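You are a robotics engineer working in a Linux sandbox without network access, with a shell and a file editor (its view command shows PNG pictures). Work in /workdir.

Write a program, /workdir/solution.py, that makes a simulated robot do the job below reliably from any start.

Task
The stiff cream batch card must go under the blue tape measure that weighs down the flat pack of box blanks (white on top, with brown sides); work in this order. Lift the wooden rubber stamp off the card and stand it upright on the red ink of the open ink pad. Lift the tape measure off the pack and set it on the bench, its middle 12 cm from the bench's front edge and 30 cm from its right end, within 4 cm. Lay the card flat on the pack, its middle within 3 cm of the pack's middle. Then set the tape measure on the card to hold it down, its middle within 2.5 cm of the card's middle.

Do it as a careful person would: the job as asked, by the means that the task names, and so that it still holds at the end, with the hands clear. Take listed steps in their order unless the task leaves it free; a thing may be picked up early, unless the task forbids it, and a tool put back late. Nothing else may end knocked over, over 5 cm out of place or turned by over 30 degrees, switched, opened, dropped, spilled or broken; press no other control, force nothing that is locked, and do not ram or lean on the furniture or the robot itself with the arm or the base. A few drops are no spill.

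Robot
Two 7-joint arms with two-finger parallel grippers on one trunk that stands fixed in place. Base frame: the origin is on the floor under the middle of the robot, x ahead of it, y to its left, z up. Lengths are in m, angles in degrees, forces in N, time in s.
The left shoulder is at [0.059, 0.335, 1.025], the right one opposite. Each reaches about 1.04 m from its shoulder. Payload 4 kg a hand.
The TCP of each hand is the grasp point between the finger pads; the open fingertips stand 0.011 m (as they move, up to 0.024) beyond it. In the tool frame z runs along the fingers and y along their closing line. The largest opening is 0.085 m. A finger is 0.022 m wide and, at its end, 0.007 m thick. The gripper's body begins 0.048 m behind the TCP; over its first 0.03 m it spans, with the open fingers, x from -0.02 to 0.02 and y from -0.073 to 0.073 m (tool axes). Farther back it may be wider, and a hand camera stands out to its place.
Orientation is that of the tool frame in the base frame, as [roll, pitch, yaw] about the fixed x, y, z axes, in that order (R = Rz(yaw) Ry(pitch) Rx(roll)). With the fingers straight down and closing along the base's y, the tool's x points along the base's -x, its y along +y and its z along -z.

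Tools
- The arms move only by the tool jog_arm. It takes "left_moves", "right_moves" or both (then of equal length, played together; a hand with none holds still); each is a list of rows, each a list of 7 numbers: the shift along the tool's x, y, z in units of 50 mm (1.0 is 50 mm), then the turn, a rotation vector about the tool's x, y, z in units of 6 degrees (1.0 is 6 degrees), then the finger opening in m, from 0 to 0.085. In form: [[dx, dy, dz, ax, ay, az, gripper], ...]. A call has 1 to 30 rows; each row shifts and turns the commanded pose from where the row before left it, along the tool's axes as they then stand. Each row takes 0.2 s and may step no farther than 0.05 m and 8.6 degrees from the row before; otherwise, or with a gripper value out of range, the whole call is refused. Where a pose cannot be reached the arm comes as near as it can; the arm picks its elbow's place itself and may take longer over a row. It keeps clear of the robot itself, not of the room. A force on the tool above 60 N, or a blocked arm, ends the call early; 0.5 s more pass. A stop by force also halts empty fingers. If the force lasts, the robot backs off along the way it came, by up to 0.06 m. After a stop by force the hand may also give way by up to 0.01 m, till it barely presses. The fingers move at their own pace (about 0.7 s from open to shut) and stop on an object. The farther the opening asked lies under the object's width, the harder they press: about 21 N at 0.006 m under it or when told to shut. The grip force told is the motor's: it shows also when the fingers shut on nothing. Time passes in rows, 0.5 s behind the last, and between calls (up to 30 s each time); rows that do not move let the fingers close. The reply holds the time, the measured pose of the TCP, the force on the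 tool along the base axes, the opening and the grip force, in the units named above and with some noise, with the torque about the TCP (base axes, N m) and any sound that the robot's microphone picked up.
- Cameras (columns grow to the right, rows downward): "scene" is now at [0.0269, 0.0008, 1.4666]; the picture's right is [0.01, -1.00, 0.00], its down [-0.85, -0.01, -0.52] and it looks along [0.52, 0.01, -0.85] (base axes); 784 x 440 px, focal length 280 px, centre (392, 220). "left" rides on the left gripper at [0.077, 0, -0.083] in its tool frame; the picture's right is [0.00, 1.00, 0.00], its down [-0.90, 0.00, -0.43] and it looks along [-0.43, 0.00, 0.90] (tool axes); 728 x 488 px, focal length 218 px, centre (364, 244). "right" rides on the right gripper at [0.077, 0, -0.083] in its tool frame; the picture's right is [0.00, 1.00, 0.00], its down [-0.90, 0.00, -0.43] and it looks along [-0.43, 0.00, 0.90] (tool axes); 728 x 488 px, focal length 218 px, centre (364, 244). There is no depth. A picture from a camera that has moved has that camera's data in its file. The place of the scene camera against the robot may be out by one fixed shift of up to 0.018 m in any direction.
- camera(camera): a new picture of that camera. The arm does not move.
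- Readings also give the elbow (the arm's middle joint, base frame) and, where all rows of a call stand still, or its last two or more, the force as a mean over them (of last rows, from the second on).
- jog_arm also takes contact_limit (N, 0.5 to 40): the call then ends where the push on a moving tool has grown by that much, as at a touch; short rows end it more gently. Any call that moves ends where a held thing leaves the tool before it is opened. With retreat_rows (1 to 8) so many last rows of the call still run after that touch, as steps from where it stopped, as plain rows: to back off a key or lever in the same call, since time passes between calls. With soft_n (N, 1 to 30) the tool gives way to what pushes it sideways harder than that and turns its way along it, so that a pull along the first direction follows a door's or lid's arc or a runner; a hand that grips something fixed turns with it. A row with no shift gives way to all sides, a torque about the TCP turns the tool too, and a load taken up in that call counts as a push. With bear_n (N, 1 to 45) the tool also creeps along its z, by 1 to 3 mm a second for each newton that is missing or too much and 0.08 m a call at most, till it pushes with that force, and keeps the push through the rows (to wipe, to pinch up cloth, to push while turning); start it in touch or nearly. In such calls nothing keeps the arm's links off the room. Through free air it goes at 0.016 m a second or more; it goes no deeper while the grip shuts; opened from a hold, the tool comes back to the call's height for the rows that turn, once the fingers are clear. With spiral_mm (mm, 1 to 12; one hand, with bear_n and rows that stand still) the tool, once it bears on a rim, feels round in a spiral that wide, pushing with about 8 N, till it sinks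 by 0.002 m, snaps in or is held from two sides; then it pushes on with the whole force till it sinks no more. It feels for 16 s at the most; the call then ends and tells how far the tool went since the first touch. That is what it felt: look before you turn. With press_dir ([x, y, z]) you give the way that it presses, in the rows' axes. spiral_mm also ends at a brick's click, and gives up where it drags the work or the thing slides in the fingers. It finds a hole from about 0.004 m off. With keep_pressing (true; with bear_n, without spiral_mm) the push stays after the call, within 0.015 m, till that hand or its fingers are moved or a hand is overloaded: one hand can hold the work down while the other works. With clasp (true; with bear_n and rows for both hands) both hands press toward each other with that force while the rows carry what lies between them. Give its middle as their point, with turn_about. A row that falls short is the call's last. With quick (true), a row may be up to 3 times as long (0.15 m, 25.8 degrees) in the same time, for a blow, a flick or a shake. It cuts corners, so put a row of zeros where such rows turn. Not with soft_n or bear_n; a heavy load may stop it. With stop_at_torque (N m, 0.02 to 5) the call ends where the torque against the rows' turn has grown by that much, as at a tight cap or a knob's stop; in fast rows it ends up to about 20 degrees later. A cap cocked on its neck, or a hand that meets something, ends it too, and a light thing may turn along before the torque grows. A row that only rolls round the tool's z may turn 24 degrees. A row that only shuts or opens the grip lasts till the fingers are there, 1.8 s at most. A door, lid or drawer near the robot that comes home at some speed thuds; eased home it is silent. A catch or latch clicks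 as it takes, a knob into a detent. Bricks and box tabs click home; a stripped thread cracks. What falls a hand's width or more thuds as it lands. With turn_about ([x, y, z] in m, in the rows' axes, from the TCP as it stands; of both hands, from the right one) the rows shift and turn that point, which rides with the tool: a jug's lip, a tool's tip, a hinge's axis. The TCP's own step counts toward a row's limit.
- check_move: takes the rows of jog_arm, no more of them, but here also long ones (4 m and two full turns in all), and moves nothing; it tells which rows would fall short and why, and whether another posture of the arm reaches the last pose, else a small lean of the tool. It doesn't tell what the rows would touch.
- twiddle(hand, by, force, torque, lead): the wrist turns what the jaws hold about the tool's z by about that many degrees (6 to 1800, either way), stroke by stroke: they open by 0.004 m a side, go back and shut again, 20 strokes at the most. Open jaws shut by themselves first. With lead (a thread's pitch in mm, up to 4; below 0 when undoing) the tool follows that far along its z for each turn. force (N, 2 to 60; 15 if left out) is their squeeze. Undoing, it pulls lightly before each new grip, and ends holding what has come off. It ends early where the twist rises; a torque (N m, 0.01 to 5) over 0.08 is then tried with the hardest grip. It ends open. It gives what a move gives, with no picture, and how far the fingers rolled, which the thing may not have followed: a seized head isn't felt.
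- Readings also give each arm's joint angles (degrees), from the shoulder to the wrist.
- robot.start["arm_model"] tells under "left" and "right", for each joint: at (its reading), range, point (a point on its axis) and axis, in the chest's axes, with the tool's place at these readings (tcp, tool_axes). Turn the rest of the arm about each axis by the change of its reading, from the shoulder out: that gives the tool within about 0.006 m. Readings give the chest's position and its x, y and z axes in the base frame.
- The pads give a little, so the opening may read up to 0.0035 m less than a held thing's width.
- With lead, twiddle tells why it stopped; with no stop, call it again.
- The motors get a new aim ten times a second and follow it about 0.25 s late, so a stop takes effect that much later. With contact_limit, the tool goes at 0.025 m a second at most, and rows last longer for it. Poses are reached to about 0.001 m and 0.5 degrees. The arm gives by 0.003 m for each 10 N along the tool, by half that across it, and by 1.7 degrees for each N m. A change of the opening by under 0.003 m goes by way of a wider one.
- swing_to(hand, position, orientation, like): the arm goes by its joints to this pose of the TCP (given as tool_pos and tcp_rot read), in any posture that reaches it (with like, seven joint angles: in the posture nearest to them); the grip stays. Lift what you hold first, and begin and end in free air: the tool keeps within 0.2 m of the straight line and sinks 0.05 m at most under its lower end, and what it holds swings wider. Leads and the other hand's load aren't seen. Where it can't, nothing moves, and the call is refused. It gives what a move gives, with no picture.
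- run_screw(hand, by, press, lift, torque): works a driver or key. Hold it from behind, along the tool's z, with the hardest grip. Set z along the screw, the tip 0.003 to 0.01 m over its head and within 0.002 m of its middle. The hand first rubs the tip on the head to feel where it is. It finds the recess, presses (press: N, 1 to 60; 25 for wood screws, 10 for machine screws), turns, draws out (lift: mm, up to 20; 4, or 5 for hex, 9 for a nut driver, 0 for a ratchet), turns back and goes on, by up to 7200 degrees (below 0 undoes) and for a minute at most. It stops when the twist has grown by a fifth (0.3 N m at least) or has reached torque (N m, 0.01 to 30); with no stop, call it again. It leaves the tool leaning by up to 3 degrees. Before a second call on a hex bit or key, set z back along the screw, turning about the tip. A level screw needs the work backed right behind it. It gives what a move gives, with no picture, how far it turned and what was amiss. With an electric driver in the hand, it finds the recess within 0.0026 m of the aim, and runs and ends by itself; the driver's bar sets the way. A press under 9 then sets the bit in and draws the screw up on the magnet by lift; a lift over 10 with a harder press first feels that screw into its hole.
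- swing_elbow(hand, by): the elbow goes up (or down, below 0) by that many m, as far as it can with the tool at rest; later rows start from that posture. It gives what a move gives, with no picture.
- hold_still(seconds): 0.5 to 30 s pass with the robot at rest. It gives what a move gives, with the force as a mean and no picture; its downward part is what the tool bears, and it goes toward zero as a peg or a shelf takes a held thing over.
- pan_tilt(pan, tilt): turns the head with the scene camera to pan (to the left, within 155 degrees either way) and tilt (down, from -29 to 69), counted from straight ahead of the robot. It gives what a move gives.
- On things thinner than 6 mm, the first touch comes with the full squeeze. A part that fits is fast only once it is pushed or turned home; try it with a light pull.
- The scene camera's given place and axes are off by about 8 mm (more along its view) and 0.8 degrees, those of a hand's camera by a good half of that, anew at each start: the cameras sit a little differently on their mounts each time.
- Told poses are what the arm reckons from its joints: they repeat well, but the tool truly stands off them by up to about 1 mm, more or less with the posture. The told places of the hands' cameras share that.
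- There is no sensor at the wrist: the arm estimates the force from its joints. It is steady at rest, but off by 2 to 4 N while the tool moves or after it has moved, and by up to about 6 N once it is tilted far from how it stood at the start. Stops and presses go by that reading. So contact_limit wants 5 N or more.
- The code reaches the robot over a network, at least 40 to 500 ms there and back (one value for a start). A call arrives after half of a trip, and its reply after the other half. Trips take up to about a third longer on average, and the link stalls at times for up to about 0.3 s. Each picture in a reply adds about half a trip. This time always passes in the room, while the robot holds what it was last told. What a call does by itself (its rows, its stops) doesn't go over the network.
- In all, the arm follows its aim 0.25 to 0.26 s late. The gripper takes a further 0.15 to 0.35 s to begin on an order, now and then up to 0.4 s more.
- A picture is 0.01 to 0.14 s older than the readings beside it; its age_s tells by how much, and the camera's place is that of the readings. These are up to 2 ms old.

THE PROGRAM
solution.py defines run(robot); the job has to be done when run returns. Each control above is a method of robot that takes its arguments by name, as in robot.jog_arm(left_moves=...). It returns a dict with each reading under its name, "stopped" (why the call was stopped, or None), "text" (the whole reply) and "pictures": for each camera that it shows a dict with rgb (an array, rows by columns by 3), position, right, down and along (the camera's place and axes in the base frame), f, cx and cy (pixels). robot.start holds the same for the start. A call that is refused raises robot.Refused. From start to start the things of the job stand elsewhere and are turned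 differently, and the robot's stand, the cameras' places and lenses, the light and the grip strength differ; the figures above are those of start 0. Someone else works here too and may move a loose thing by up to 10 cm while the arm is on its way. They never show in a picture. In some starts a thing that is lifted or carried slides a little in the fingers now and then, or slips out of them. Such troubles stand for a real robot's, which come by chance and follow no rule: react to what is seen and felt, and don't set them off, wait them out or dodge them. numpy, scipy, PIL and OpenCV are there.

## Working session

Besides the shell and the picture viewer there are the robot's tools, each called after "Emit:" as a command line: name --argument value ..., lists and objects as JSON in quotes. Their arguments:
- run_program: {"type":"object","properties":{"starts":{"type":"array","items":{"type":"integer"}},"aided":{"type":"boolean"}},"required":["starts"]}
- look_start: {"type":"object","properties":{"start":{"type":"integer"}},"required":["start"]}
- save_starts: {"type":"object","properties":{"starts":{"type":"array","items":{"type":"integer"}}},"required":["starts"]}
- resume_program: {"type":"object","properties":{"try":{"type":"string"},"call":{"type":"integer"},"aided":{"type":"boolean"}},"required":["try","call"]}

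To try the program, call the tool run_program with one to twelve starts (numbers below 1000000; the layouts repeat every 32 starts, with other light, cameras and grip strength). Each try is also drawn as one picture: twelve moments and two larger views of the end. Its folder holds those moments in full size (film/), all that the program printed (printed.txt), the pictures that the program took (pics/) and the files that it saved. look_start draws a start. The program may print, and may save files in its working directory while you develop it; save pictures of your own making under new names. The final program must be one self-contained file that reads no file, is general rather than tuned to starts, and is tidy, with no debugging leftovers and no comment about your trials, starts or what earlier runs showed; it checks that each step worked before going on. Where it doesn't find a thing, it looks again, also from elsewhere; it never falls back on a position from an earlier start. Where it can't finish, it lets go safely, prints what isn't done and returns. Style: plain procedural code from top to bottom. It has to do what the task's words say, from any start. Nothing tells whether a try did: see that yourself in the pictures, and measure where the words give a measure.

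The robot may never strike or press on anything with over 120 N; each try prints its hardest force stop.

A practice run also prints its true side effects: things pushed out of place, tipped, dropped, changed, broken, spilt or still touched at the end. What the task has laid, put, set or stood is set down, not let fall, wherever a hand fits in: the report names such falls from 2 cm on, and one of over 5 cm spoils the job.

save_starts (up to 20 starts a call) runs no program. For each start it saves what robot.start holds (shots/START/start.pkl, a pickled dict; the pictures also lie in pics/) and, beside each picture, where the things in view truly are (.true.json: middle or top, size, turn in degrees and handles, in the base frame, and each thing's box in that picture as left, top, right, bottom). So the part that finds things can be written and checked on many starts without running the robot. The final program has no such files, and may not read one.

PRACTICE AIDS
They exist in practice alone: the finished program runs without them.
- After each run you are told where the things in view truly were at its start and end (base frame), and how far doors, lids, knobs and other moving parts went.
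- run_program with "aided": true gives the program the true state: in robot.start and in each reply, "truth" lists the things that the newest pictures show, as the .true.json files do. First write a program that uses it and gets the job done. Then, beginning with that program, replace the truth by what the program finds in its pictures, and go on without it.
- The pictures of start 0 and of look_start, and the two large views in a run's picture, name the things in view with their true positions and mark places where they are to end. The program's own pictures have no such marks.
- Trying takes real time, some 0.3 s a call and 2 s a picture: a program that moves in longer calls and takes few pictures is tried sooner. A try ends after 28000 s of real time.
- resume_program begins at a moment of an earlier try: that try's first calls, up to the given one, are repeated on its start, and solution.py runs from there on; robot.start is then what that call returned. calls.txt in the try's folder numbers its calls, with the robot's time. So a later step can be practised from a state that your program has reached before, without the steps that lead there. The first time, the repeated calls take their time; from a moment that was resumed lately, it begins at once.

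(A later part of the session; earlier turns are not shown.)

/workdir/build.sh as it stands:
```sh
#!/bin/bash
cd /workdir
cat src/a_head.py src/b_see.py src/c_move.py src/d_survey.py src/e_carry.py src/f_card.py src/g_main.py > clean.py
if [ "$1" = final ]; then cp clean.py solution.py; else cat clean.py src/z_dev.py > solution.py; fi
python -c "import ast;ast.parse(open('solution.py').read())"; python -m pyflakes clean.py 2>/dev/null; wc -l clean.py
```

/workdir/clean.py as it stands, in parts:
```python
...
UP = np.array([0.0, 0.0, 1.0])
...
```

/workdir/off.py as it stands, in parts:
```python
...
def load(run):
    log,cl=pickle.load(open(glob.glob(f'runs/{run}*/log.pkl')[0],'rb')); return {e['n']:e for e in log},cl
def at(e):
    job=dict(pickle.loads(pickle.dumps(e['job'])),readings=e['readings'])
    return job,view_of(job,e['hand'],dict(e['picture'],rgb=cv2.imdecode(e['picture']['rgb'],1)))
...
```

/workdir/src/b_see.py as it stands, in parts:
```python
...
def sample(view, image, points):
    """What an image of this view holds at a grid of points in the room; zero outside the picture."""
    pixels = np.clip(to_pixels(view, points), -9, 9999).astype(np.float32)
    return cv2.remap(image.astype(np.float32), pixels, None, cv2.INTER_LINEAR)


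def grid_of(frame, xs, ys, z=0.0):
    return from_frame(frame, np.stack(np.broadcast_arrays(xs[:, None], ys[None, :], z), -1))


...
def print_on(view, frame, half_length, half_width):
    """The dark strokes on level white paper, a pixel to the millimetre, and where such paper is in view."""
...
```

```bash
cd /workdir; cat src/g_main.py src/z_dev.py; cat resume.py; ls runs
```

```text
# ---------------------------------------------------------------- the job

MOST_TRIES = 7


def rests_on(thing, support):
    return is_over(support, thing["at"]) and abs(thing["at"][2] - top_of(support)) < 0.005 and not thing["lying"]


def stamp_is_on_ink(job):
    stamp, ink = job["things"]["stamp"], job["things"]["ink"]
    return rests_on(stamp, ink) and all(is_over(ink, corner, -0.002) for corner in parts_of(stamp)[0])


def tape_is_aside(job):
    tape = job["things"]["tape"]
    return (distance(tape["at"], from_frame(job["bench"], [*TAPE_SPOT, 0.0])) < 0.03
            and tape["at"][2] < job["bench"]["at"][2] + 0.005 and not tape["lying"])


def tape_is_on_card(job):
    tape, card = job["things"]["tape"], job["things"]["card"]
    return rests_on(tape, card) and distance(tape["at"], card["at"]) < 0.017


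def card_is_on_pack(job):
    card, pack = job["things"]["card"], job["things"]["pack"]
    return rests_on(card, pack) and distance(card["at"], pack["at"]) < (0.028 if tape_is_on_card(job) else 0.025)


def stand_stamp_on_ink(job):
    transfer(job, "stamp", places_on_ink, ("ink",))


def set_tape_aside(job):
    transfer(job, "tape", places_aside, ())


def set_tape_on_card(job):
    transfer(job, "tape", places_on_card, ("pack", "card"))


def next_step(job):
    """What to do next, going by where the things were last seen; None when the job is done."""
    card = job["things"]["card"]
    if not stamp_is_on_ink(job):
        return stand_stamp_on_ink
    if card_is_on_pack(job):
        return None if tape_is_on_card(job) else set_tape_on_card
    if not tape_is_aside(job):
        return set_tape_aside
    if job["print"] is None:
        return find_card
    if rests_on(card, job["things"]["pack"]):
        return push_card_onto_pack
    if in_frame(job["bench"], card["at"])[0] > CARD_INSET + 0.004:
        return push_card_to_edge
    return lift_card_onto_pack


def work(job):
    """Take step after step; each ends with a look, so that one that went wrong comes up again."""
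    tries = {}
    while step := next_step(job):
        tries[step] = tries.get(step, 0) + 1
        if tries[step] > MOST_TRIES:
            raise GiveUp("could not " + step.__name__.replace("_", " "))
        for hand in HANDS:
            if is_contorted(job, hand):
                stand_by(job, hand)
        step(job)
        if next_step(job) is None:
            find(job, "stamp")


def report(job):
    checks = {"the stamp on the ink": stamp_is_on_ink, "the card on the pack": card_is_on_pack,
              "the tape measure on the card": tape_is_on_card}
    undone = [words for words, check in checks.items() if len(job["things"]) < len(SIZE) or not check(job)]
    print("Not done: " + "; ".join(undone) + "." if undone else "Done.")


def run(robot):
    job = {
        "robot": robot,
        "readings": robot.start,
        "attitude": {hand: attitude_of(tool_pose(robot.start, hand)[1], 140 * SIDE[hand]) for hand in HANDS},
        "opening": {hand: 0.085 for hand in HANDS},
        "mount": {hand: np.zeros(6) for hand in HANDS},
        "bench": {"at": USUAL_BENCH_HEIGHT * UP, "yaw": 0.0},
        "things": {},
        "clutter": cKDTree([np.zeros(3)]),
        "print": None,
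    }
    try:
        survey(job)
        work(job)
    except (GiveUp, robot.Refused) as reason:
        print("Stopped:", reason)
    for hand in HANDS:
        if job["opening"][hand] == 0.0:
            touch_down(job, hand, job["bench"]["at"][2] + 0.02)
            let_go(job, hand)
        stand_by(job, hand)
    report(job)


# ================================================================ DEV ONLY
import pickle, time, functools
_N = {'card': 'batch card', 'pack': 'pack of box blanks', 'ink': 'pad', 'stamp': 'rubber stamp', 'tape': 'tape measure'}
_D = {'truth': {}, 'log': [], 'lines': [], 'n': 0, 'job': None}
def _c(t): return t.get('centre', t.get('top'))
def _say(*a):
    t = _D['job']['readings']['time_s'] if _D['job'] else 0
    _D['lines'].append(f"[{_D['n']} {t:.0f}s] " + ' '.join(str(x) for x in a))
class _Robot:
    def __init__(self, robot):
        self._r = robot; self.start = robot.start; self.Refused = robot.Refused
        for t in robot.start.get('truth') or []: _D['truth'][t['name']] = t
    def __getattr__(self, name):
        def call(**kw):
            try:
                r = getattr(self._r, name)(**kw)
            except self.Refused as e:
                _say('REFUSED', name, e); raise
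            _D['n'] += 1
            if name == 'camera':
                for t in r.get('truth') or []:
                    o = _D['truth'].get(t['name']); _D['truth'][t['name']] = t
                    if o and t['name'] in _N.values() and np.linalg.norm(np.subtract(_c(o), _c(t))) > 0.002:
                        _say('   truth', t['name'][:6], np.round(_c(t), 3), 'yaw', t.get('yaw'), 'd', np.round(np.subtract(_c(t), _c(o)) * 1000).astype(int), 'tilt', t.get('tilt'))
            elif name == 'check_move':
                if 'every row is in reach' not in r['text']: _say('   check', r['text'][:150].replace('\n', ' '))
            elif r.get('stopped') and 'as much as was asked' not in r['stopped']: _say('STOPPED', r['stopped'][:200])
            if name in ('jog_arm', 'swing_to') and ('sound' in r['text'].lower() or 'thud' in r['text'].lower() or 'short' in r['text'].lower()):
                _say('   text', [l[:160] for l in r['text'].split('\n') if 'sound' in l.lower() or 'thud' in l.lower() or 'short' in l.lower()])
            return r
        return call
def _err(t):
    tr = _D['truth'].get(_N[t['name']])
    if not tr: return ''
    return f"err {np.round((t['at'] - tr.get('centre', tr.get('top')))[:2] * 1000).astype(int)} {wrap(t['yaw'] - tr['yaw'] + (90 if t['name'] == 'pack' else 0), 180):.0f}"
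def _wrap(name, post=None, pre=None):
    f = globals()[name]
    @functools.wraps(f)
    def g(*a, **k):
        if a and isinstance(a[0], dict) and 'robot' in a[0]: _D['job'] = a[0]
        if pre: pre(*a, **k)
        r = f(*a, **k)
        if post: post(r, *a, **k)
        return r
    globals()[name] = g
def _view(v, job, hand):
    v['n'] = _D['n']
    _D['log'].append(dict(n=_D['n'], hand=hand, picture=dict(rgb=cv2.imencode('.png', v['rgb'])[1], f=v['f'], cx=v['centre'][0] + .5, cy=v['centre'][1] + .5, position=v['told'][0], right=v['told'][1][0], down=v['told'][1][1], along=v['told'][1][2]),
        readings={k: x for k, x in job['readings'].items() if k not in ('pictures', 'arm_model')}, truth=dict(_D['truth']),
        job=pickle.loads(pickle.dumps({k: job[k] for k in ('mount', 'bench', 'things', 'print')}))))
_wrap('take_view', _view)
_wrap('sight', lambda t, job, views, name: _say('   sight', name, views[0]['hand'] if len(views) == 1 else len(views), *([np.round(t['at'], 3), f"{t['yaw']:.0f}{' LYING' if t['lying'] else ''} L={t['likeness']:.2f}", _err(t)] if t else ['NONE'])))
_wrap('adjust_cameras', lambda r, job, s: _say('calib', len(s), round(r, 2), 'z', round(job['bench']['at'][2], 4)))
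_wrap('map_clutter', lambda r, job, v: (_say('bench', np.round(job['bench']['at'], 4), round(job['bench']['yaw'], 2)), _D.__setitem__('clutter', job['clutter'].data)))
_wrap('choose', lambda o, job, opts: _say('   choose', *([o['hand'], round(o['cost'], 2), np.round(o['path'][1][1]), np.round(o['path'][-1][1])] if o else ['NONE', len(opts)])))
_wrap('plan_carry', lambda o, job, *a: _say('   carry', *([round(o['cost'], 2), 'rise', round(o['path'][2][0][2] - o['path'][3][0][2], 3), np.round(o['path'][-1][1])] if o else ['NONE'])))
_wrap('pick_up', lambda r, job, hand, *a: _say('   pick_up', r, job['readings'][hand + '_gripper_width']))
_wrap('touch_down', lambda r, job, hand, low: _say('   touch', np.round(tcp_of(job, hand), 4), job['readings'][hand + '_force'], job['readings'][hand + '_gripper_width']))
_wrap('pinch_card', lambda r, job: _say('   pinch', r, job['readings']['right_gripper_width'], job['readings']['right_force']))
_wrap('laying_pose', lambda r, job, card: _say('   lay', np.round(r[0], 3), np.round(r[1]), 'card', np.round(card['at'], 3), round(card['yaw']), round(card['likeness'], 2), _err(card)))
_wrap('travel', lambda r, job, hand, tcp, att: r or _say('TRAVEL SHORT', hand, np.round(tcp, 3), np.round(att), 'at', np.round(tcp_of(job, hand), 3), np.round(job['attitude'][hand]), np.round(job['readings'][hand + '_joint angles'])))
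_wrap('swing', lambda r, job, hand, *a: _say('   swing', hand, r, np.round(job['readings'][hand + '_joint angles'])))
for _s in ('stand_stamp_on_ink', 'set_tape_aside', 'set_tape_on_card', 'push_card_onto_pack', 'push_card_to_edge', 'lift_card_onto_pack'):
    _wrap(_s, pre=lambda job, s=_s: (_say('STEP', s), _D.setdefault('steps', []).append(s)))
_run = run
def run(robot):
    t0 = time.process_time()
    try:
        _run(_Robot(robot))
    finally:
        _say('END cpu', round(time.process_time() - t0))
        open('trace.txt', 'w').write('\n'.join(_D['lines']) + '\n')
        pickle.dump((_D['log'], _D.get('clutter')), open('log.pkl', 'wb'))
        print(len(_D.get('steps', [])), 'steps', _D['lines'][-1])
import sys,pickle,base64,zlib,subprocess,numpy as np
run,call=sys.argv[1],int(sys.argv[2])
subprocess.run(['./build.sh'])
log,clutter=pickle.load(open(f'runs/{run}/log.pkl','rb'))
e=next(e for e in log if e['n']>=call)
st=dict(e['job'],clutter=np.float16(clutter))
b=base64.b64encode(zlib.compress(pickle.dumps(st))).decode()
body=open(sys.argv[3]).read() if len(sys.argv)>3 else 'def experiment(job):\n    work(job); report(job)\n'
open('solution.py','a').write(f'''
import base64, zlib
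{body}
def _run(robot):
    st = pickle.loads(zlib.decompress(base64.b64decode({b!r})))
    job = dict(st, robot=robot, readings=robot.start, clutter=cKDTree(np.float64(st["clutter"])))
    job["attitude"] = {{h: easy_attitude(h, *tool_pose(robot.start, h)) for h in HANDS}}
    job["opening"] = {{h: round(robot.start[h + "_gripper_width"], 3) for h in HANDS}}
    _D['job'] = job; _D['n'] = {call}
    experiment(job)
''')
003_start1
004_start1
005_start1
006_start1
007_start1
008_start13
008_start16
008_start19
008_start7
009_start7
010_start7
011_start7
012_start7
```

```bash
cd /workdir; ./build.sh
```

```text
1283 clean.py
```

Emit:
run_program --starts '[13,16,19,1]' --aided true

```text
start 13: the program ran to its end; ended at 376 s after 193 calls; force stops 0; side effects: none; picture: runs/013_start13/film.png
truly, at the start (base frame, m): rubber stamp middle [0.54, -0.03, 0.82], turned -90.0 degrees; pad top [0.726, -0.096, 0.794], turned -2.0 degrees; tape measure middle [0.6, 0.21, 0.853], turned -90.0 degrees; checking bench top top [0.59, 0.3, 0.78], turned -90.0 degrees; batch card middle [0.54, -0.03, 0.78], turned -90.0 degrees; pack of box blanks middle [0.6, 0.25, 0.8], turned 0.0 degrees; sample box flap middle [0.767, 0.13, 0.876], turned to -0.0 degrees (shut 0.0, open 150.0); empty bulb box flap middle [0.813, 0.21, 0.901], turned to 125.0 degrees (shut 0.0, open 150.0); empty bulb box flap middle [0.813, 0.29, 0.901], turned to 125.0 degrees (shut 0.0, open 150.0); empty bulb box middle [0.77, 0.21, 0.828], turned -90.0 degrees; empty bulb box middle [0.77, 0.29, 0.828], turned -90.0 degrees; sample box middle [0.77, 0.13, 0.828], turned -90.0 degrees; ink pad middle [0.727, -0.06, 0.788], turned -2.0 degrees; light bulb middle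 [0.769, 0.477, 0.83], turned -70.0 degrees
truly, at the end (base frame, m): rubber stamp middle [0.725, -0.096, 0.833], turned 179.0 degrees; pad top [0.726, -0.096, 0.794], turned -2.0 degrees; tape measure middle [0.601, 0.237, 0.854], turned -121.0 degrees; checking bench top top [0.59, 0.3, 0.78], turned -90.0 degrees; batch card middle [0.601, 0.233, 0.82], turned -91.0 degrees; pack of box blanks middle [0.6, 0.25, 0.8], turned 0.0 degrees; light bulb middle [0.769, 0.477, 0.83], turned -70.0 degrees; light bulb middle [0.769, 0.539, 0.83], turned -90.0 degrees; empty bulb box flap middle [0.813, 0.29, 0.901], turned to 125.0 degrees (shut 0.0, open 150.0); empty bulb box middle [0.77, 0.29, 0.828], turned -90.0 degrees; sponge middle [0.78, -0.38, 0.796]; light bulb middle [0.769, 0.601, 0.83], turned -110.0 degrees; empty bulb box flap middle [0.813, 0.21, 0.901], turned to 125.0 degrees (shut 0.0, open 150.0); empty bulb box middle [0.77, 0.21, 0.828], turned -90.0 degrees
truly, parts that move: sample box flap turns from 0 (shut) to 150 (open) degrees: -0 at the start, -0 to -0 on the way, -0 at the end; empty bulb box flap turns from 0 (shut) to 150 (open) degrees: 125 at the start, 125 to 125 on the way, 125 at the end; empty bulb box flap turns from 0 (shut) to 150 (open) degrees: 125 at the start, 125 to 125 on the way, 125 at the end; empty bulb box flap turns from 0 (shut) to 150 (open) degrees: 125 at the start, 125 to 125 on the way, 125 at the end; print button slides from 0 (shut) to 4 (open) mm: -0 at the start, -0 to -0 on the way, -0 at the end
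Done.
9 steps [193 376s] END cpu 46

start 16: the program ran to its end; ended at 233 s after 128 calls; force stops 0; side effects: none; picture: runs/013_start16/film.png
truly, at the start (base frame, m): rubber stamp middle [0.59, -0.08, 0.82], turned -90.0 degrees; pad top [0.916, -0.246, 0.794], turned -3.0 degrees; tape measure middle [0.65, 0.16, 0.853], turned -90.0 degrees; checking bench top top [0.64, 0.25, 0.78], turned -90.0 degrees; batch card middle [0.59, -0.08, 0.78], turned -90.0 degrees; pack of box blanks middle [0.65, 0.2, 0.8], turned 0.0 degrees; sample box flap middle [0.817, 0.08, 0.876], turned to -0.0 degrees (shut 0.0, open 150.0)
truly, at the end (base frame, m): rubber stamp middle [0.919, -0.241, 0.833], turned 179.0 degrees; pad top [0.916, -0.246, 0.794], turned -3.0 degrees; tape measure middle [0.623, -0.296, 0.813], turned -150.0 degrees; checking bench top top [0.64, 0.25, 0.78], turned -90.0 degrees; batch card middle [0.59, -0.08, 0.78], turned -90.0 degrees; pack of box blanks middle [0.65, 0.2, 0.8], turned 0.0 degrees; light bulb middle [0.819, 0.427, 0.83], turned -70.0 degrees; light bulb middle [0.819, 0.489, 0.83], turned -90.0 degrees; light bulb middle [0.819, 0.551, 0.83], turned -110.0 degrees
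truly, parts that move: sample box flap turns from 0 (shut) to 150 (open) degrees: -0 at the start, -0 to -0 on the way, -0 at the end; empty bulb box flap turns from 0 (shut) to 150 (open) degrees: 125 at the start, 125 to 125 on the way, 125 at the end; empty bulb box flap turns from 0 (shut) to 150 (open) degrees: 125 at the start, 125 to 125 on the way, 125 at the end; print button slides from 0 (shut) to 4 (open) mm: -0 at the start, -0 to -0 on the way, -0 at the end; empty bulb box flap turns from 0 (shut) to 150 (open) degrees: 125 at the start, 125 to 125 on the way, 125 at the end; printer lid turns from 0 (shut) to 100 (open) degrees: -0 at the start, -0 to -0 on the way, -0 at the end; voltage dial turns from 0 (shut) to 120 (open) degrees: 60 at the start, 60 to 60 on the way, 60 at the end
Stopped: could not push card onto pack
Not done: the card on the pack; the tape measure on the card.
10 steps [128 233s] END cpu 32

start 19: the program ran to its end; ended at 427 s after 173 calls; force stops 0; side effects: none; picture: runs/013_start19/film.png
truly, at the start (base frame, m): rubber stamp middle [0.64, 0.02, 0.82], turned -90.0 degrees; pad top [0.798, -0.006, 0.794], turned -168.0 degrees; tape measure middle [0.7, 0.26, 0.853], turned -90.0 degrees; checking bench top top [0.69, 0.35, 0.78], turned -90.0 degrees; batch card middle [0.64, 0.02, 0.78], turned -90.0 degrees; pack of box blanks middle [0.7, 0.3, 0.8], turned 0.0 degrees
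truly, at the end (base frame, m): rubber stamp middle [0.797, -0.004, 0.833], turned -167.0 degrees; pad top [0.798, -0.006, 0.794], turned -168.0 degrees; tape measure middle [0.704, 0.283, 0.854], turned -61.0 degrees; checking bench top top [0.69, 0.35, 0.78], turned -90.0 degrees; batch card middle [0.704, 0.284, 0.82], turned -91.0 degrees; pack of box blanks middle [0.7, 0.3, 0.8], turned 0.0 degrees
truly, parts that move: sample box flap turns from 0 (shut) to 150 (open) degrees: -0 at the start, -0 to -0 on the way, -0 at the end; empty bulb box flap turns from 0 (shut) to 150 (open) degrees: 125 at the start, 125 to 125 on the way, 125 at the end; empty bulb box flap turns from 0 (shut) to 150 (open) degrees: 125 at the start, 125 to 125 on the way, 125 at the end; empty bulb box flap turns from 0 (shut) to 150 (open) degrees: 125 at the start, 125 to 125 on the way, 125 at the end; print button slides from 0 (shut) to 4 (open) mm: -0 at the start, -0 to -0 on the way, -0 at the end; printer lid turns from 0 (shut) to 100 (open) degrees: -0 at the start, -0 to -0 on the way, -0 at the end; voltage dial turns from 0 (shut) to 120 (open) degrees: 60 at the start, 60 to 60 on the way, 60 at the end
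Done.
8 steps [173 427s] END cpu 35

start 1: the program ran to its end; ended at 356 s after 195 calls; force stops 0; side effects: none; picture: runs/013_start1/film.png
truly, at the start (base frame, m): rubber stamp middle [0.54, -0.03, 0.82], turned -90.0 degrees; pad top [0.706, -0.119, 0.794], turned -85.0 degrees; tape measure middle [0.6, 0.21, 0.853], turned -90.0 degrees; checking bench top top [0.59, 0.3, 0.78], turned -90.0 degrees; batch card middle [0.54, -0.03, 0.78], turned -90.0 degrees; pack of box blanks middle [0.6, 0.25, 0.8], turned 0.0 degrees; sample box flap middle [0.767, 0.13, 0.876], turned to -0.0 degrees (shut 0.0, open 150.0); empty bulb box flap middle [0.813, 0.21, 0.901], turned to 125.0 degrees (shut 0.0, open 150.0); empty bulb box middle [0.77, 0.21, 0.828], turned -90.0 degrees; sample box middle [0.77, 0.13, 0.828], turned -90.0 degrees; empty bulb box flap middle [0.813, 0.29, 0.901], turned to 125.0 degrees (shut 0.0, open 150.0); empty bulb box middle [0.77, 0.29, 0.828], turned -90.0 degrees
truly, at the end (base frame, m): rubber stamp middle [0.705, -0.12, 0.833], turned -87.0 degrees; pad top [0.706, -0.119, 0.794], turned -85.0 degrees; tape measure middle [0.57, -0.244, 0.813], turned -150.0 degrees; checking bench top top [0.59, 0.3, 0.78], turned -90.0 degrees; batch card middle [0.54, -0.03, 0.78], turned -90.0 degrees; pack of box blanks middle [0.6, 0.25, 0.8], turned 0.0 degrees; light bulb middle [0.769, 0.477, 0.83], turned -70.0 degrees; light bulb middle [0.769, 0.539, 0.83], turned -90.0 degrees; empty bulb box flap middle [0.813, 0.29, 0.901], turned to 125.0 degrees (shut 0.0, open 150.0); empty bulb box middle [0.77, 0.29, 0.828], turned -90.0 degrees; sponge middle [0.78, -0.38, 0.796]; light bulb middle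 [0.769, 0.601, 0.83], turned -110.0 degrees; empty bulb box flap middle [0.813, 0.21, 0.901], turned to 125.0 degrees (shut 0.0, open 150.0); empty bulb box middle [0.77, 0.21, 0.828], turned -90.0 degrees
truly, parts that move: sample box flap turns from 0 (shut) to 150 (open) degrees: -0 at the start, -0 to -0 on the way, -0 at the end; empty bulb box flap turns from 0 (shut) to 150 (open) degrees: 125 at the start, 125 to 125 on the way, 125 at the end; empty bulb box flap turns from 0 (shut) to 150 (open) degrees: 125 at the start, 125 to 125 on the way, 125 at the end; empty bulb box flap turns from 0 (shut) to 150 (open) degrees: 125 at the start, 125 to 125 on the way, 125 at the end; print button slides from 0 (shut) to 4 (open) mm: -0 at the start, -0 to -0 on the way, -0 at the end
Stopped: could not push card onto pack
Not done: the card on the pack; the tape measure on the card.
13 steps [195 356s] END cpu 60
```

```bash
cd /workdir; grep -A200 -m1 'STEP set_tape_aside' runs/013_start16/trace.txt | cut -c1-170 | head -60
```

```text
[41 90s] STEP set_tape_aside
[42 90s]    choose right 1.9 [-90. -50.   0.] [-150.  -50.    0.]
[44 95s]    sight tape right [0.652 0.158 0.821] 91 L=0.92 err [ 2 -2] 1
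[47 97s]    sight tape 2 [0.652 0.159 0.821] 93 L=0.84 err [ 2 -1] 3
[49 102s]    pick_up True 0.0321
[50 102s]    carry 1.16 rise 0.02 [-150.  -50.    0.]
[56 117s]    touch [ 0.6208 -0.298   0.8211] [0.9, -1.3, 1.9] 0.0321
[60 124s]    truth tape m [ 0.623 -0.296  0.813] yaw -150.0 d [ -27 -456  -40] tilt 1
[60 124s]    sight tape right [ 0.623 -0.297  0.781] 31 L=0.83 err [ 0 -1] 1
[62 126s]    sight card right [ 0.592 -0.08   0.781] 90 L=0.97 err [2 0] 0
[62 126s] STEP push_card_to_edge
[63 126s]    choose right 1.72 [-180.   -8.    0.] [-180.   -8.    0.]
[66 128s]    sight card 2 [0.679 0.134 0.821] 260 L=0.64 err [ 89 214] -10
[69 137s]    sight pack left [0.649 0.199 0.781] 90 L=1.00 err [-1 -1] 0
[69 137s]    sight card left [0.621 0.135 0.821] 438 L=0.66 err [ 31 215] -12
[71 141s]    sight pack 2 [0.649 0.199 0.781] 90 L=0.99 err [-1 -1] 0
[71 141s]    sight card 2 [0.621 0.137 0.821] 437 L=0.67 err [ 31 217] -13
[71 141s] STEP push_card_onto_pack
[72 141s]    choose left 1.86 [90.  0.  0.] [90.  0.  0.]
[75 145s]    sight card 2 [0.63  0.227 0.781] 451 L=0.75 err [ 40 307] 1
[77 150s]    sight pack left [0.65  0.199 0.781] 90 L=0.99 err [ 0 -1] 0
[77 150s]    sight card left [0.623 0.135 0.821] 438 L=0.66 err [ 33 215] -12
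[79 154s]    sight pack 2 [0.65  0.199 0.781] 90 L=0.99 err [ 0 -1] 0
[79 154s]    sight card 2 [0.621 0.137 0.821] 437 L=0.67 err [ 31 217] -13
[79 154s] STEP push_card_onto_pack
[80 154s]    choose left 1.85 [90.  0.  0.] [90.  0.  0.]
[83 158s]    sight card 2 [0.631 0.226 0.781] 450 L=0.75 err [ 41 306] 0
[85 164s]    sight pack left [0.65  0.199 0.781] 90 L=0.98 err [ 0 -1] 0
[85 164s]    sight card left [0.622 0.135 0.821] 438 L=0.67 err [ 32 215] -12
[87 168s]    sight pack 2 [0.65  0.199 0.781] 90 L=0.99 err [ 0 -1] 0
[87 168s]    sight card 2 [0.621 0.137 0.821] 437 L=0.67 err [ 31 217] -13
[87 168s] STEP push_card_onto_pack
[88 168s]    choose left 1.86 [90.  0.  0.] [90.  0.  0.]
[91 172s]    sight card 2 [0.634 0.149 0.821] 182 L=0.60 err [ 44 229] -88
[93 176s]    sight pack left [0.649 0.199 0.781] 90 L=1.00 err [-1 -1] 0
[93 176s]    sight card left [0.622 0.137 0.821] 437 L=0.66 err [ 32 217] -13
[95 180s]    sight pack 2 [0.649 0.199 0.781] 90 L=0.99 err [-1 -1] 0
[95 180s]    sight card 2 [0.621 0.136 0.821] 438 L=0.66 err [ 31 216] -12
[95 180s] STEP push_card_onto_pack
[96 180s]    choose left 1.86 [90.  0.  0.] [90.  0.  0.]
[99 184s]    sight card 2 [0.631 0.227 0.781] 451 L=0.72 err [ 41 307] 1
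[101 189s]    sight pack left [0.65  0.199 0.781] 90 L=0.99 err [ 0 -1] 0
[101 189s]    sight card left [0.622 0.135 0.821] 438 L=0.67 err [ 32 215] -12
[103 193s]    sight pack 2 [0.649 0.199 0.781] 90 L=0.99 err [-1 -1] 0
[103 193s]    sight card 2 [0.621 0.136 0.821] 438 L=0.66 err [ 31 216] -12
[103 193s] STEP push_card_onto_pack
[104 193s]    choose left 1.86 [90.  0.  0.] [90.  0.  0.]
[107 197s]    sight card 2 [0.634 0.149 0.821] 182 L=0.61 err [ 44 229] -88
[109 201s]    sight pack left [0.649 0.199 0.781] 90 L=1.00 err [-1 -1] 0
[109 201s]    sight card left [0.621 0.135 0.821] 438 L=0.66 err [ 31 215] -12
[111 205s]    sight pack 2 [0.649 0.199 0.781] 90 L=0.99 err [-1 -1] 0
[111 205s]    sight card 2 [0.621 0.136 0.821] 438 L=0.66 err [ 31 216] -12
[111 205s] STEP push_card_onto_pack
[112 205s]    choose left 1.86 [90.  0.  0.] [90.  0.  0.]
[115 209s]    sight card 2 [0.632 0.227 0.781] 451 L=0.73 err [ 42 307] 1
[117 214s]    sight pack left [0.65  0.199 0.781] 90 L=0.98 err [ 0 -1] 0
[117 214s]    sight card left [0.623 0.135 0.821] 438 L=0.67 err [ 33 215] -12
[119 218s]    sight pack 2 [0.649 0.199 0.781] 90 L=0.99 err [-1 -1] 0
[119 218s]    sight card 2 [0.621 0.139 0.821] 435 L=0.66 err [ 31 219] -15
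[119 218s] STEP push_card_onto_pack
```

```bash
cd /workdir; grep -A200 -m1 'STEP set_tape_aside' runs/013_start1/trace.txt | cut -c1-170 | grep -v 'sight \(ink\|pack\)' | head -60
```

```text
[48 88s] STEP set_tape_aside
[49 88s]    choose right 1.7 [-92. -40.   0.] [-150.  -40.    0.]
[51 91s]    sight tape right [0.598 0.209 0.82 ] 90 L=0.84 err [-2 -1] 0
[54 93s]    sight tape 2 [0.599 0.21  0.82 ] 88 L=0.83 err [-1  0] -2
[56 98s]    pick_up True 0.0321
[57 98s]    carry 0.97 rise 0.02 [-150.  -40.    0.]
[63 112s]    touch [ 0.5665 -0.2457  0.8249] [-0.3, 2.8, -2.8] 0.0321
[67 118s]    truth tape m [ 0.57  -0.244  0.813] yaw -150.0 d [ -30 -454  -40] tilt 1
[67 118s]    sight tape right [ 0.567 -0.244  0.78 ] 29 L=0.84 err [-3  0] -1
[69 120s]    sight card right [ 0.538 -0.03   0.78 ] 89 L=0.97 err [-2  0] -1
[69 120s] STEP push_card_to_edge
[70 120s]    choose right 1.75 [-181.   -8.    0.] [-181.   -8.    0.]
[73 123s]    sight card 2 [ 0.539 -0.036  0.78 ] 89 L=0.94 err [-1 -6] -1
[76 128s]    sight card 2 [ 0.54  -0.043  0.78 ] 91 L=0.90 err [  0 -13] 1
[78 133s]    sight card right [0.58  0.222 0.82 ] 436 L=0.68 err [ 40 252] -14
[81 139s]    sight card 2 [0.573 0.186 0.82 ] 437 L=0.65 err [ 33 216] -13
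[83 144s]    sight card 2 [0.572 0.187 0.82 ] 436 L=0.66 err [ 32 217] -14
[83 144s] STEP push_card_onto_pack
[84 144s]    choose left 1.75 [89.  0.  0.] [89.  0.  0.]
[87 151s]    sight card 2 NONE
[90 156s]    sight card 2 [ 0.54  -0.029  0.78 ] 89 L=0.96 err [0 1] -1
[93 165s]    sight card right [0.64  0.267 0.82 ] 271 L=0.66 err [100 297] 1
[96 171s]    sight card 2 [0.582 0.223 0.82 ] 434 L=0.64 err [ 42 253] -16
[98 177s]    sight card 2 [0.571 0.189 0.82 ] 436 L=0.64 err [ 31 219] -14
[100 181s]    sight card 2 [0.572 0.188 0.82 ] 436 L=0.68 err [ 32 218] -14
[100 181s] STEP push_card_onto_pack
[101 181s]    choose left 1.75 [89.  0.  0.] [89.  0.  0.]
[104 185s]    sight card 2 [0.582 0.273 0.78 ] 449 L=0.75 err [ 42 303] -1
[106 191s]    sight card left [0.571 0.188 0.82 ] 437 L=0.68 err [ 31 218] -13
[108 195s]    sight card 2 [0.571 0.188 0.82 ] 437 L=0.69 err [ 31 218] -13
[108 195s] STEP push_card_onto_pack
[109 195s]    choose left 1.75 [89.  0.  0.] [89.  0.  0.]
[112 199s]    sight card 2 [0.582 0.273 0.78 ] 449 L=0.75 err [ 42 303] -1
[114 205s]    sight card left [0.572 0.188 0.82 ] 437 L=0.68 err [ 32 218] -13
[116 208s]    sight card 2 [0.572 0.189 0.82 ] 436 L=0.69 err [ 32 219] -14
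[116 208s] STEP push_card_onto_pack
[117 208s]    choose left 1.75 [90.  0.  0.] [90.  0.  0.]
[120 213s]    sight card 2 [0.582 0.273 0.78 ] 449 L=0.74 err [ 42 303] -1
[122 219s]    sight card left [0.572 0.189 0.82 ] 436 L=0.69 err [ 32 219] -14
[124 222s]    sight card 2 [0.571 0.188 0.82 ] 437 L=0.69 err [ 31 218] -13
[124 222s] STEP push_card_onto_pack
[125 222s]    choose left 1.75 [89.  0.  0.] [89.  0.  0.]
[128 227s]    sight card 2 NONE
[131 232s]    sight card 2 NONE
[137 245s]    sight card left [0.572 0.188 0.82 ] 436 L=0.62 err [ 32 218] -14
[137 245s] STEP push_card_onto_pack
[138 245s]    choose left 1.75 [89.  0.  0.] [89.  0.  0.]
[141 249s]    sight card 2 NONE
[144 254s]    sight card 2 NONE
[150 266s]    sight card left [ 0.539 -0.028  0.78 ] 89 L=0.96 err [-1  2] -1
[153 273s]    sight card 2 [ 0.538 -0.029  0.78 ] 89 L=0.95 err [-2  1] -1
[153 273s] STEP push_card_to_edge
[154 273s]    choose right 1.75 [-181.   -8.    0.] [-181.   -8.    0.]
[157 279s]    sight card 2 [0.572 0.181 0.82 ] 434 L=0.62 err [ 32 211] -16
[160 287s]    sight card left [ 0.539 -0.029  0.78 ] 89 L=0.96 err [-1  1] -1
[163 293s]    sight card 2 [ 0.538 -0.029  0.78 ] 89 L=0.95 err [-2  1] -1
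[163 293s] STEP push_card_to_edge
[164 293s]    choose right 1.75 [-181.   -8.    0.] [-181.   -8.    0.]
[167 299s]    sight card 2 [0.572 0.181 0.82 ] 434 L=0.63 err [ 32 211] -16
[171 308s]    sight card left [ 0.539 -0.029  0.78 ] 89 L=0.97 err [-1  1] -1
```

```bash
cd /workdir; cat off.py; cat t9.py; cat mont.py
```

```text
import pickle,time,sys,glob
import clean
from clean import *
np.set_printoptions(precision=3,suppress=True,linewidth=200)
N={'card':'batch card','pack':'pack of box blanks','ink':'pad','stamp':'rubber stamp','tape':'tape measure'}
def load(run):
    log,cl=pickle.load(open(glob.glob(f'runs/{run}*/log.pkl')[0],'rb')); return {e['n']:e for e in log},cl
def at(e):
    job=dict(pickle.loads(pickle.dumps(e['job'])),readings=e['readings'])
    return job,view_of(job,e['hand'],dict(e['picture'],rgb=cv2.imdecode(e['picture']['rgb'],1)))
def err(t,e):
    if not t: return 'NONE'
    tr=e['truth'].get(N[t['name']]); n=t['name']
    s=f"{n} {t['likeness']:.2f}{'L' if t['lying'] else ''} "
    return s+(f"{np.round((t['at']-tr.get('centre',tr.get('top')))[:2]*1000).astype(int)} {wrap(t['yaw']-tr['yaw']+(90 if n=='pack' else 0),180):.0f}" if tr else str(t['at']))
def draw(v,t):
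    p=cut_out(v,t)
    if p is None: return np.zeros((260,520,3),np.uint8)
    z=p['f']/v['f']; c=v['centre']-p['centre']/z
    rgb=cv2.warpAffine(v['rgb'],np.column_stack([np.eye(2),-c])*z,(260,260),flags=cv2.INTER_CUBIC)[:,:,::-1].copy()
    cs,_=cv2.findContours(np.uint8(silhouette(p,parts_of(t))>127),0,1)
    b=cv2.cvtColor(np.uint8(127+127*p['says']),cv2.COLOR_GRAY2BGR)
    cv2.drawContours(b,cs,-1,(255,0,255),1)
    return np.hstack([rgb,b])
from off import *
L,_=load('009'); clean.PRINT_MATCH_NEEDED=0
job,v=at(L[131]); card=fit([v],job['things']['card']); P=print_on(v,card,59,33)[0]
ims=[]
for n in (104,131,136,148,150,154,162,175,184,186,188,196):
    job,v=at(L[n]); job['print']=P; t0=time.time()
    print(n,err(card_on_pack(job,v),L[n]),round(time.time()-t0,1))
    if n>=175:
        pk=job['things']['pack']; top=dict(pk,at=pk['at']+0.04*UP); s,b=print_on(v,top,90,70)
        g=sample(v,v['rgb'][:,:,::-1],grid_of(top,np.arange(-90,91)/1000,np.arange(-70,71)/1000))
        ims.append(np.vstack([np.uint8(g),np.dstack([np.uint8(np.clip(60*b+s*900,0,255))]*3)]))
cv2.imwrite('view/m.png',cv2.resize(np.hstack(ims),None,fx=1.5,fy=1.5))
import cv2,numpy as np,sys
out=sys.argv[1]; cols=int(sys.argv[2]); sc=float(sys.argv[3])
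ims=[]
for f in sys.argv[4:]:
    a=cv2.imread(f); b=np.zeros((488,728,3),np.uint8)
    if a.shape[:2]!=(488,728):
        k=min(728/a.shape[1],488/a.shape[0]); a=cv2.resize(a,None,fx=k,fy=k,interpolation=cv2.INTER_AREA)
    b[:a.shape[0],:a.shape[1]]=a[:488,:728]
    cv2.putText(b,f.split('/')[-1][:-4],(4,16),0,0.55,(0,255,255),2)
    ims.append(b)
while len(ims)%cols: ims.append(np.zeros_like(ims[0]))
m=np.vstack([np.hstack(ims[i:i+cols]) for i in range(0,len(ims),cols)])
cv2.imwrite(out,cv2.resize(m,None,fx=sc,fy=sc,interpolation=cv2.INTER_AREA))
```

```bash
cd /workdir; for s in 13 19; do echo == $s; grep -A200 -m1 'STEP push_card_to_edge' runs/013_start$s/trace.txt | cut -c1-150 | grep -v 'sight \(ink\|pack\)' | head -60; done
```

```text
== 13
[70 125s] STEP push_card_to_edge
[71 125s]    choose right 1.75 [-180.   -8.    0.] [-180.   -8.    0.]
[74 127s]    sight card 2 [0.571 0.18  0.82 ] 436 L=0.63 err [ 31 210] -14
[77 136s]    sight card left [ 0.539 -0.029  0.78 ] 90 L=0.96 err [-1  1] -0
[80 142s]    sight card 2 [ 0.539 -0.029  0.78 ] 90 L=0.96 err [-1  1] -0
[80 142s] STEP push_card_to_edge
[81 142s]    choose right 1.75 [-180.   -8.    0.] [-180.   -8.    0.]
[84 148s]    sight card 2 [0.629 0.189 0.82 ] 274 L=0.71 err [ 89 219] 4
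[88 159s]    sight card left [0.6   0.214 0.78 ] -0 L=0.68 err [ 60 244] 90
[90 162s]    sight card 2 [ 0.539 -0.029  0.78 ] 90 L=0.96 err [-1  1] -0
[93 170s]    sight card 2 [ 0.539 -0.029  0.78 ] 90 L=0.97 err [-1  1] -0
[93 170s] STEP push_card_to_edge
[94 170s]    choose right 1.75 [-180.   -8.    0.] [-180.   -8.    0.]
[97 174s]    sight card 2 [ 0.539 -0.029  0.78 ] 90 L=0.95 err [-1  1] -0
[100 179s]    sight card 2 NONE
[102 185s]    touch [ 0.5964 -0.0298  0.7975] [2.4, 0.5, 2.6] 0.0705
[108 195s]    truth batch  [ 0.462 -0.029  0.78 ] yaw -90.0 d [-78   1   0] tilt 0
[108 195s]    sight card right [0.552 0.209 0.82 ] 271 L=0.61 err [ 90 238] 1
[111 202s]    sight card 2 [0.554 0.225 0.82 ] 267 L=0.65 err [ 92 254] -3
[111 202s] STEP push_card_onto_pack
[112 202s]    choose left 1.53 [180.   0.   0.] [180.   0.   0.]
[115 208s]    sight card 2 [0.654 0.259 0.82 ] 253 L=0.76 err [192 288] -17
[117 210s]    sight card left [0.597 0.294 0.78 ] 0 L=0.67 err [135 323] -90
[119 214s]    sight card 2 [0.571 0.187 0.82 ] 436 L=0.66 err [109 216] -14
[121 219s]    sight card 2 [0.582 0.208 0.82 ] 91 L=0.66 err [120 237] 1
[123 224s]    sight card 2 [ 0.461 -0.027  0.78 ] 89 L=0.96 err [-1  2] -1
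[126 232s]    sight card 2 [ 0.46  -0.028  0.78 ] 90 L=0.97 err [-2  1] -0
[126 232s] STEP lift_card_onto_pack
[128 245s]    swing right True [-29.  72.  -7. 137. -89.  82. -61.]
[132 249s]    sight card 2 [ 0.461 -0.029  0.78 ] 90 L=0.85 err [-1  0] -0
[135 254s]    sight card 2 [ 0.461 -0.029  0.78 ] 89 L=0.85 err [-1  0] -1
[136 258s]    pinch True 0.0005 [0.7, 0.2, 4.1]
[136 258s]    lay [0.565 0.14  0.857] [-22.   6.  76.] card [ 0.46  -0.028  0.78 ] 90 0.97 err [-2  1] -0
[138 262s]    truth batch  [0.531 0.087 0.869] yaw -90.0 d [ 69 116  89] tilt 0
[138 262s]    lay [0.563 0.14  0.855] [-22.   6.  76.] card [0.531 0.087 0.869] 90 0.98 err [0 0] -0
[144 288s]    swing right True [-34.   6.   8. 107. -45.  67. 100.]
[146 290s]    truth batch  [0.6   0.194 0.82 ] yaw -90.0 d [ 69 107 -49] tilt 0
[146 290s]    sight card left [0.6   0.195 0.82 ] 90 L=0.90 err [0 1] -0
[148 294s]    sight card 2 [0.6   0.194 0.82 ] 89 L=0.94 err [0 0] -1
[148 294s] STEP push_card_onto_pack
[149 294s]    choose left 1.75 [89.  0.  0.] [89.  0.  0.]
[152 299s]    sight card 2 NONE
[155 304s]    sight card 2 NONE
[161 316s]    truth batch  [0.601 0.233 0.82 ] yaw -91.0 d [ 1 39  0] tilt 0
[161 316s]    sight card left [0.601 0.235 0.82 ] 448 L=0.92 err [0 2] -1
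[163 320s]    sight card 2 [0.601 0.234 0.82 ] 448 L=0.94 err [0 1] -1
[163 320s] STEP set_tape_on_card
[165 323s]    choose right 2.52 [-150.  -30.    0.] [-122.  -30.    0.]
[167 325s]    sight tape right [ 0.567 -0.249  0.78 ] 30 L=0.84 err [-2  0] 0
[170 327s]    sight tape 2 [ 0.568 -0.247  0.78 ] 30 L=0.82 err [-1  2] 0
[172 333s]    pick_up True 0.032
[173 333s]    carry 0.83 rise 0.02 [-122.  -30.    0.]
[176 341s]    truth tape m [0.559 0.167 0.874] yaw -122.0 d [-10 416  61] tilt 1
[176 341s]    sight card right [0.599 0.236 0.82 ] 89 L=0.95 err [-2  3] 0
[178 344s]    truth tape m [0.601 0.238 0.874] yaw -121.0 d [42 71  0] tilt 0
[179 344s]    sight card 2 NONE
[182 351s]    touch [0.5999 0.2351 0.8608] [2.1, 0.8, 1.6] 0.032
[188 363s]    truth tape m [0.601 0.237 0.854] yaw -121.0 d [  0  -1 -20] tilt 1
[188 363s]    sight card left [0.601 0.234 0.82 ] 89 L=0.94 err [0 1] 0
[188 363s]    sight tape left [0.601 0.237 0.82 ] 419 L=0.93 err [0 0] 0
== 19
[67 160s] STEP push_card_to_edge
[68 160s]    choose left 2.04 [179. -24.   0.] [179. -24.   0.]
[71 164s]    sight card 2 [0.639 0.02  0.78 ] 90 L=0.94 err [-1  0] -0
[74 170s]    sight card 2 [0.639 0.02  0.78 ] 90 L=0.89 err [-1  0] -0
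[76 177s]    touch [0.6929 0.019  0.7995] [-2.0, -2.8, -0.4] 0.0705
[82 189s]    truth batch  [0.557 0.02  0.78 ] yaw -91.0 d [-83   0   0] tilt 0
[82 189s]    sight card left [0.557 0.021 0.78 ] 88 L=0.98 err [0 1] -1
[82 189s] STEP lift_card_onto_pack
[84 204s]    swing right True [ -21.   69.  -17.  124. -101.   77.  -75.]
[88 209s]    sight card 2 [0.554 0.02  0.78 ] 88 L=0.93 err [-3  0] -1
[91 214s]    sight card 2 [0.677 0.344 0.82 ] 355 L=0.66 err [120 324] 86
[92 218s]    pinch False 0.04 [-0.5, -6.0, -0.5]
[95 232s]    swing right True [-31.   6.  10. 107. -45.  67. 100.]
[97 235s]    sight card left [0.739 0.263 0.82 ] 251 L=0.70 err [182 243] -18
[99 239s]    sight card 2 [0.669 0.238 0.82 ] 436 L=0.70 err [112 218] -13
[101 245s]    sight card 2 [0.67  0.236 0.82 ] 437 L=0.67 err [113 216] -12
[101 245s] STEP push_card_onto_pack
[102 245s]    choose left 1.99 [89.  0.  0.] [89.  0.  0.]
[105 253s]    sight card 2 NONE
[108 259s]    sight card 2 [0.555 0.023 0.78 ] 90 L=0.93 err [-2  3] 1
[110 266s]    sight card left [0.556 0.021 0.78 ] 88 L=0.98 err [-1  1] -1
[110 266s] STEP lift_card_onto_pack
[112 280s]    swing right True [ -21.   69.  -16.  124. -102.   77.  -75.]
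[116 285s]    sight card 2 [0.554 0.02  0.78 ] 88 L=0.94 err [-3  0] -1
[119 290s]    sight card 2 [0.554 0.02  0.78 ] 88 L=0.91 err [-3  0] -1
[120 296s]    pinch True 0.0008 [-1.1, -5.6, -1.1]
[120 296s]    lay [0.665 0.192 0.858] [-22.   5.  76.] card [0.556 0.021 0.78 ] 88 0.98 err [-1  1] -1
[122 300s]    truth batch  [0.629 0.139 0.871] yaw -91.0 d [ 72 119  91] tilt 0
[122 300s]    lay [0.668 0.19  0.855] [-22.   5.  76.] card [0.628 0.138 0.87 ] 88 0.99 err [-1 -1] -1
[128 330s]    swing right True [-32.   6.   9. 107. -45.  67.  99.]
[130 332s]    truth batch  [0.702 0.247 0.82 ] yaw -90.0 d [ 73 108 -51] tilt 0
[130 332s]    sight card left [0.702 0.247 0.82 ] 89 L=0.93 err [0 0] -1
[132 337s]    sight card 2 [0.702 0.247 0.82 ] 89 L=0.96 err [0 0] -1
[132 337s] STEP push_card_onto_pack
[133 337s]    choose left 2.29 [89.  0.  0.] [89.  0.  0.]
[136 342s]    sight card 2 NONE
[139 348s]    sight card 2 NONE
[145 363s]    truth batch  [0.704 0.284 0.82 ] yaw -91.0 d [ 2 37  0] tilt 0
[145 363s]    sight card left [0.704 0.285 0.82 ] 447 L=0.93 err [0 1] -2
[147 367s]    sight card 2 [0.703 0.285 0.82 ] 448 L=0.97 err [-1  1] -1
[147 367s] STEP set_tape_on_card
[148 367s]    choose left 2.81 [119. -40.   0.] [118. -40.  -0.]
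[150 374s]    sight tape left [ 0.663 -0.199  0.78 ] 118 L=0.85 err [-1  2] -2
[153 376s]    sight tape 2 [ 0.664 -0.2    0.78 ] 119 L=0.88 err [0 1] -1
[155 384s]    pick_up True 0.0321
[156 384s]    carry 1.14 rise 0.02 [118. -40.  -0.]
[159 394s]    truth tape m [0.666 0.354 0.872] yaw -62.0 d [  2 555  59] tilt 0
[159 394s]    sight card left [0.703 0.285 0.82 ] 448 L=0.97 err [-1  1] -1
[161 398s]    truth tape m [0.703 0.283 0.872] yaw -61.0 d [ 37 -71   0] tilt 1
[162 398s]    sight card 2 NONE
[165 407s]    touch [0.7028 0.2853 0.862 ] [-1.8, -3.1, -1.6] 0.0321
[169 414s]    truth tape m [0.704 0.283 0.854] yaw -61.0 d [  1   0 -18] tilt 1
[169 414s]    sight card left [0.703 0.284 0.82 ] 447 L=0.93 err [-1  0] -2
[169 414s]    sight tape left [0.702 0.284 0.82 ] 477 L=0.88 err [-2  1] -2
[172 422s]    sight stamp right [ 0.794 -0.004  0.794] 13 L=0.96 err [-3  0] -0
[173 427s] END cpu 35
```

```bash
cd /workdir; cat > t10.py <<'E'
from off import *
ims=[]
for run,ns in (('013_start13',(69,74,83,88,108,115,146,161,176,188)),('013_start19',(66,91,97,130,145))):
  L,_=load(run)
  for n in ns:
    if n not in L: print('no',n); continue
    job,v=at(L[n])
    pk=job['things']['pack']; top=dict(pk,at=pk['at']+0.04*UP); s,b=print_on(v,top,110,80)
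    g=sample(v,v['rgb'][:,:,::-1],grid_of(top,np.arange(-110,111)/1000,np.arange(-80,81)/1000))
    ims.append(np.vstack([np.uint8(g),np.dstack([np.uint8(np.clip(60*b+s*900,0,255))]*3)])); cv2.putText(ims[-1],str(n),(2,12),0,0.4,(0,255,255))
P=job['print']; x=np.zeros_like(ims[0]); x[:P.shape[0],:P.shape[1]]=np.uint8(np.clip(P*900,0,255))[...,None]; ims.append(x)
while len(ims)%8: ims.append(np.zeros_like(ims[0]))
cv2.imwrite('view/m.png',cv2.resize(np.vstack([np.hstack(ims[i:i+8]) for i in range(0,len(ims),8)]),None,fx=1.3,fy=1.3))
E
python t10.py
```

```text
no 69
no 66
```

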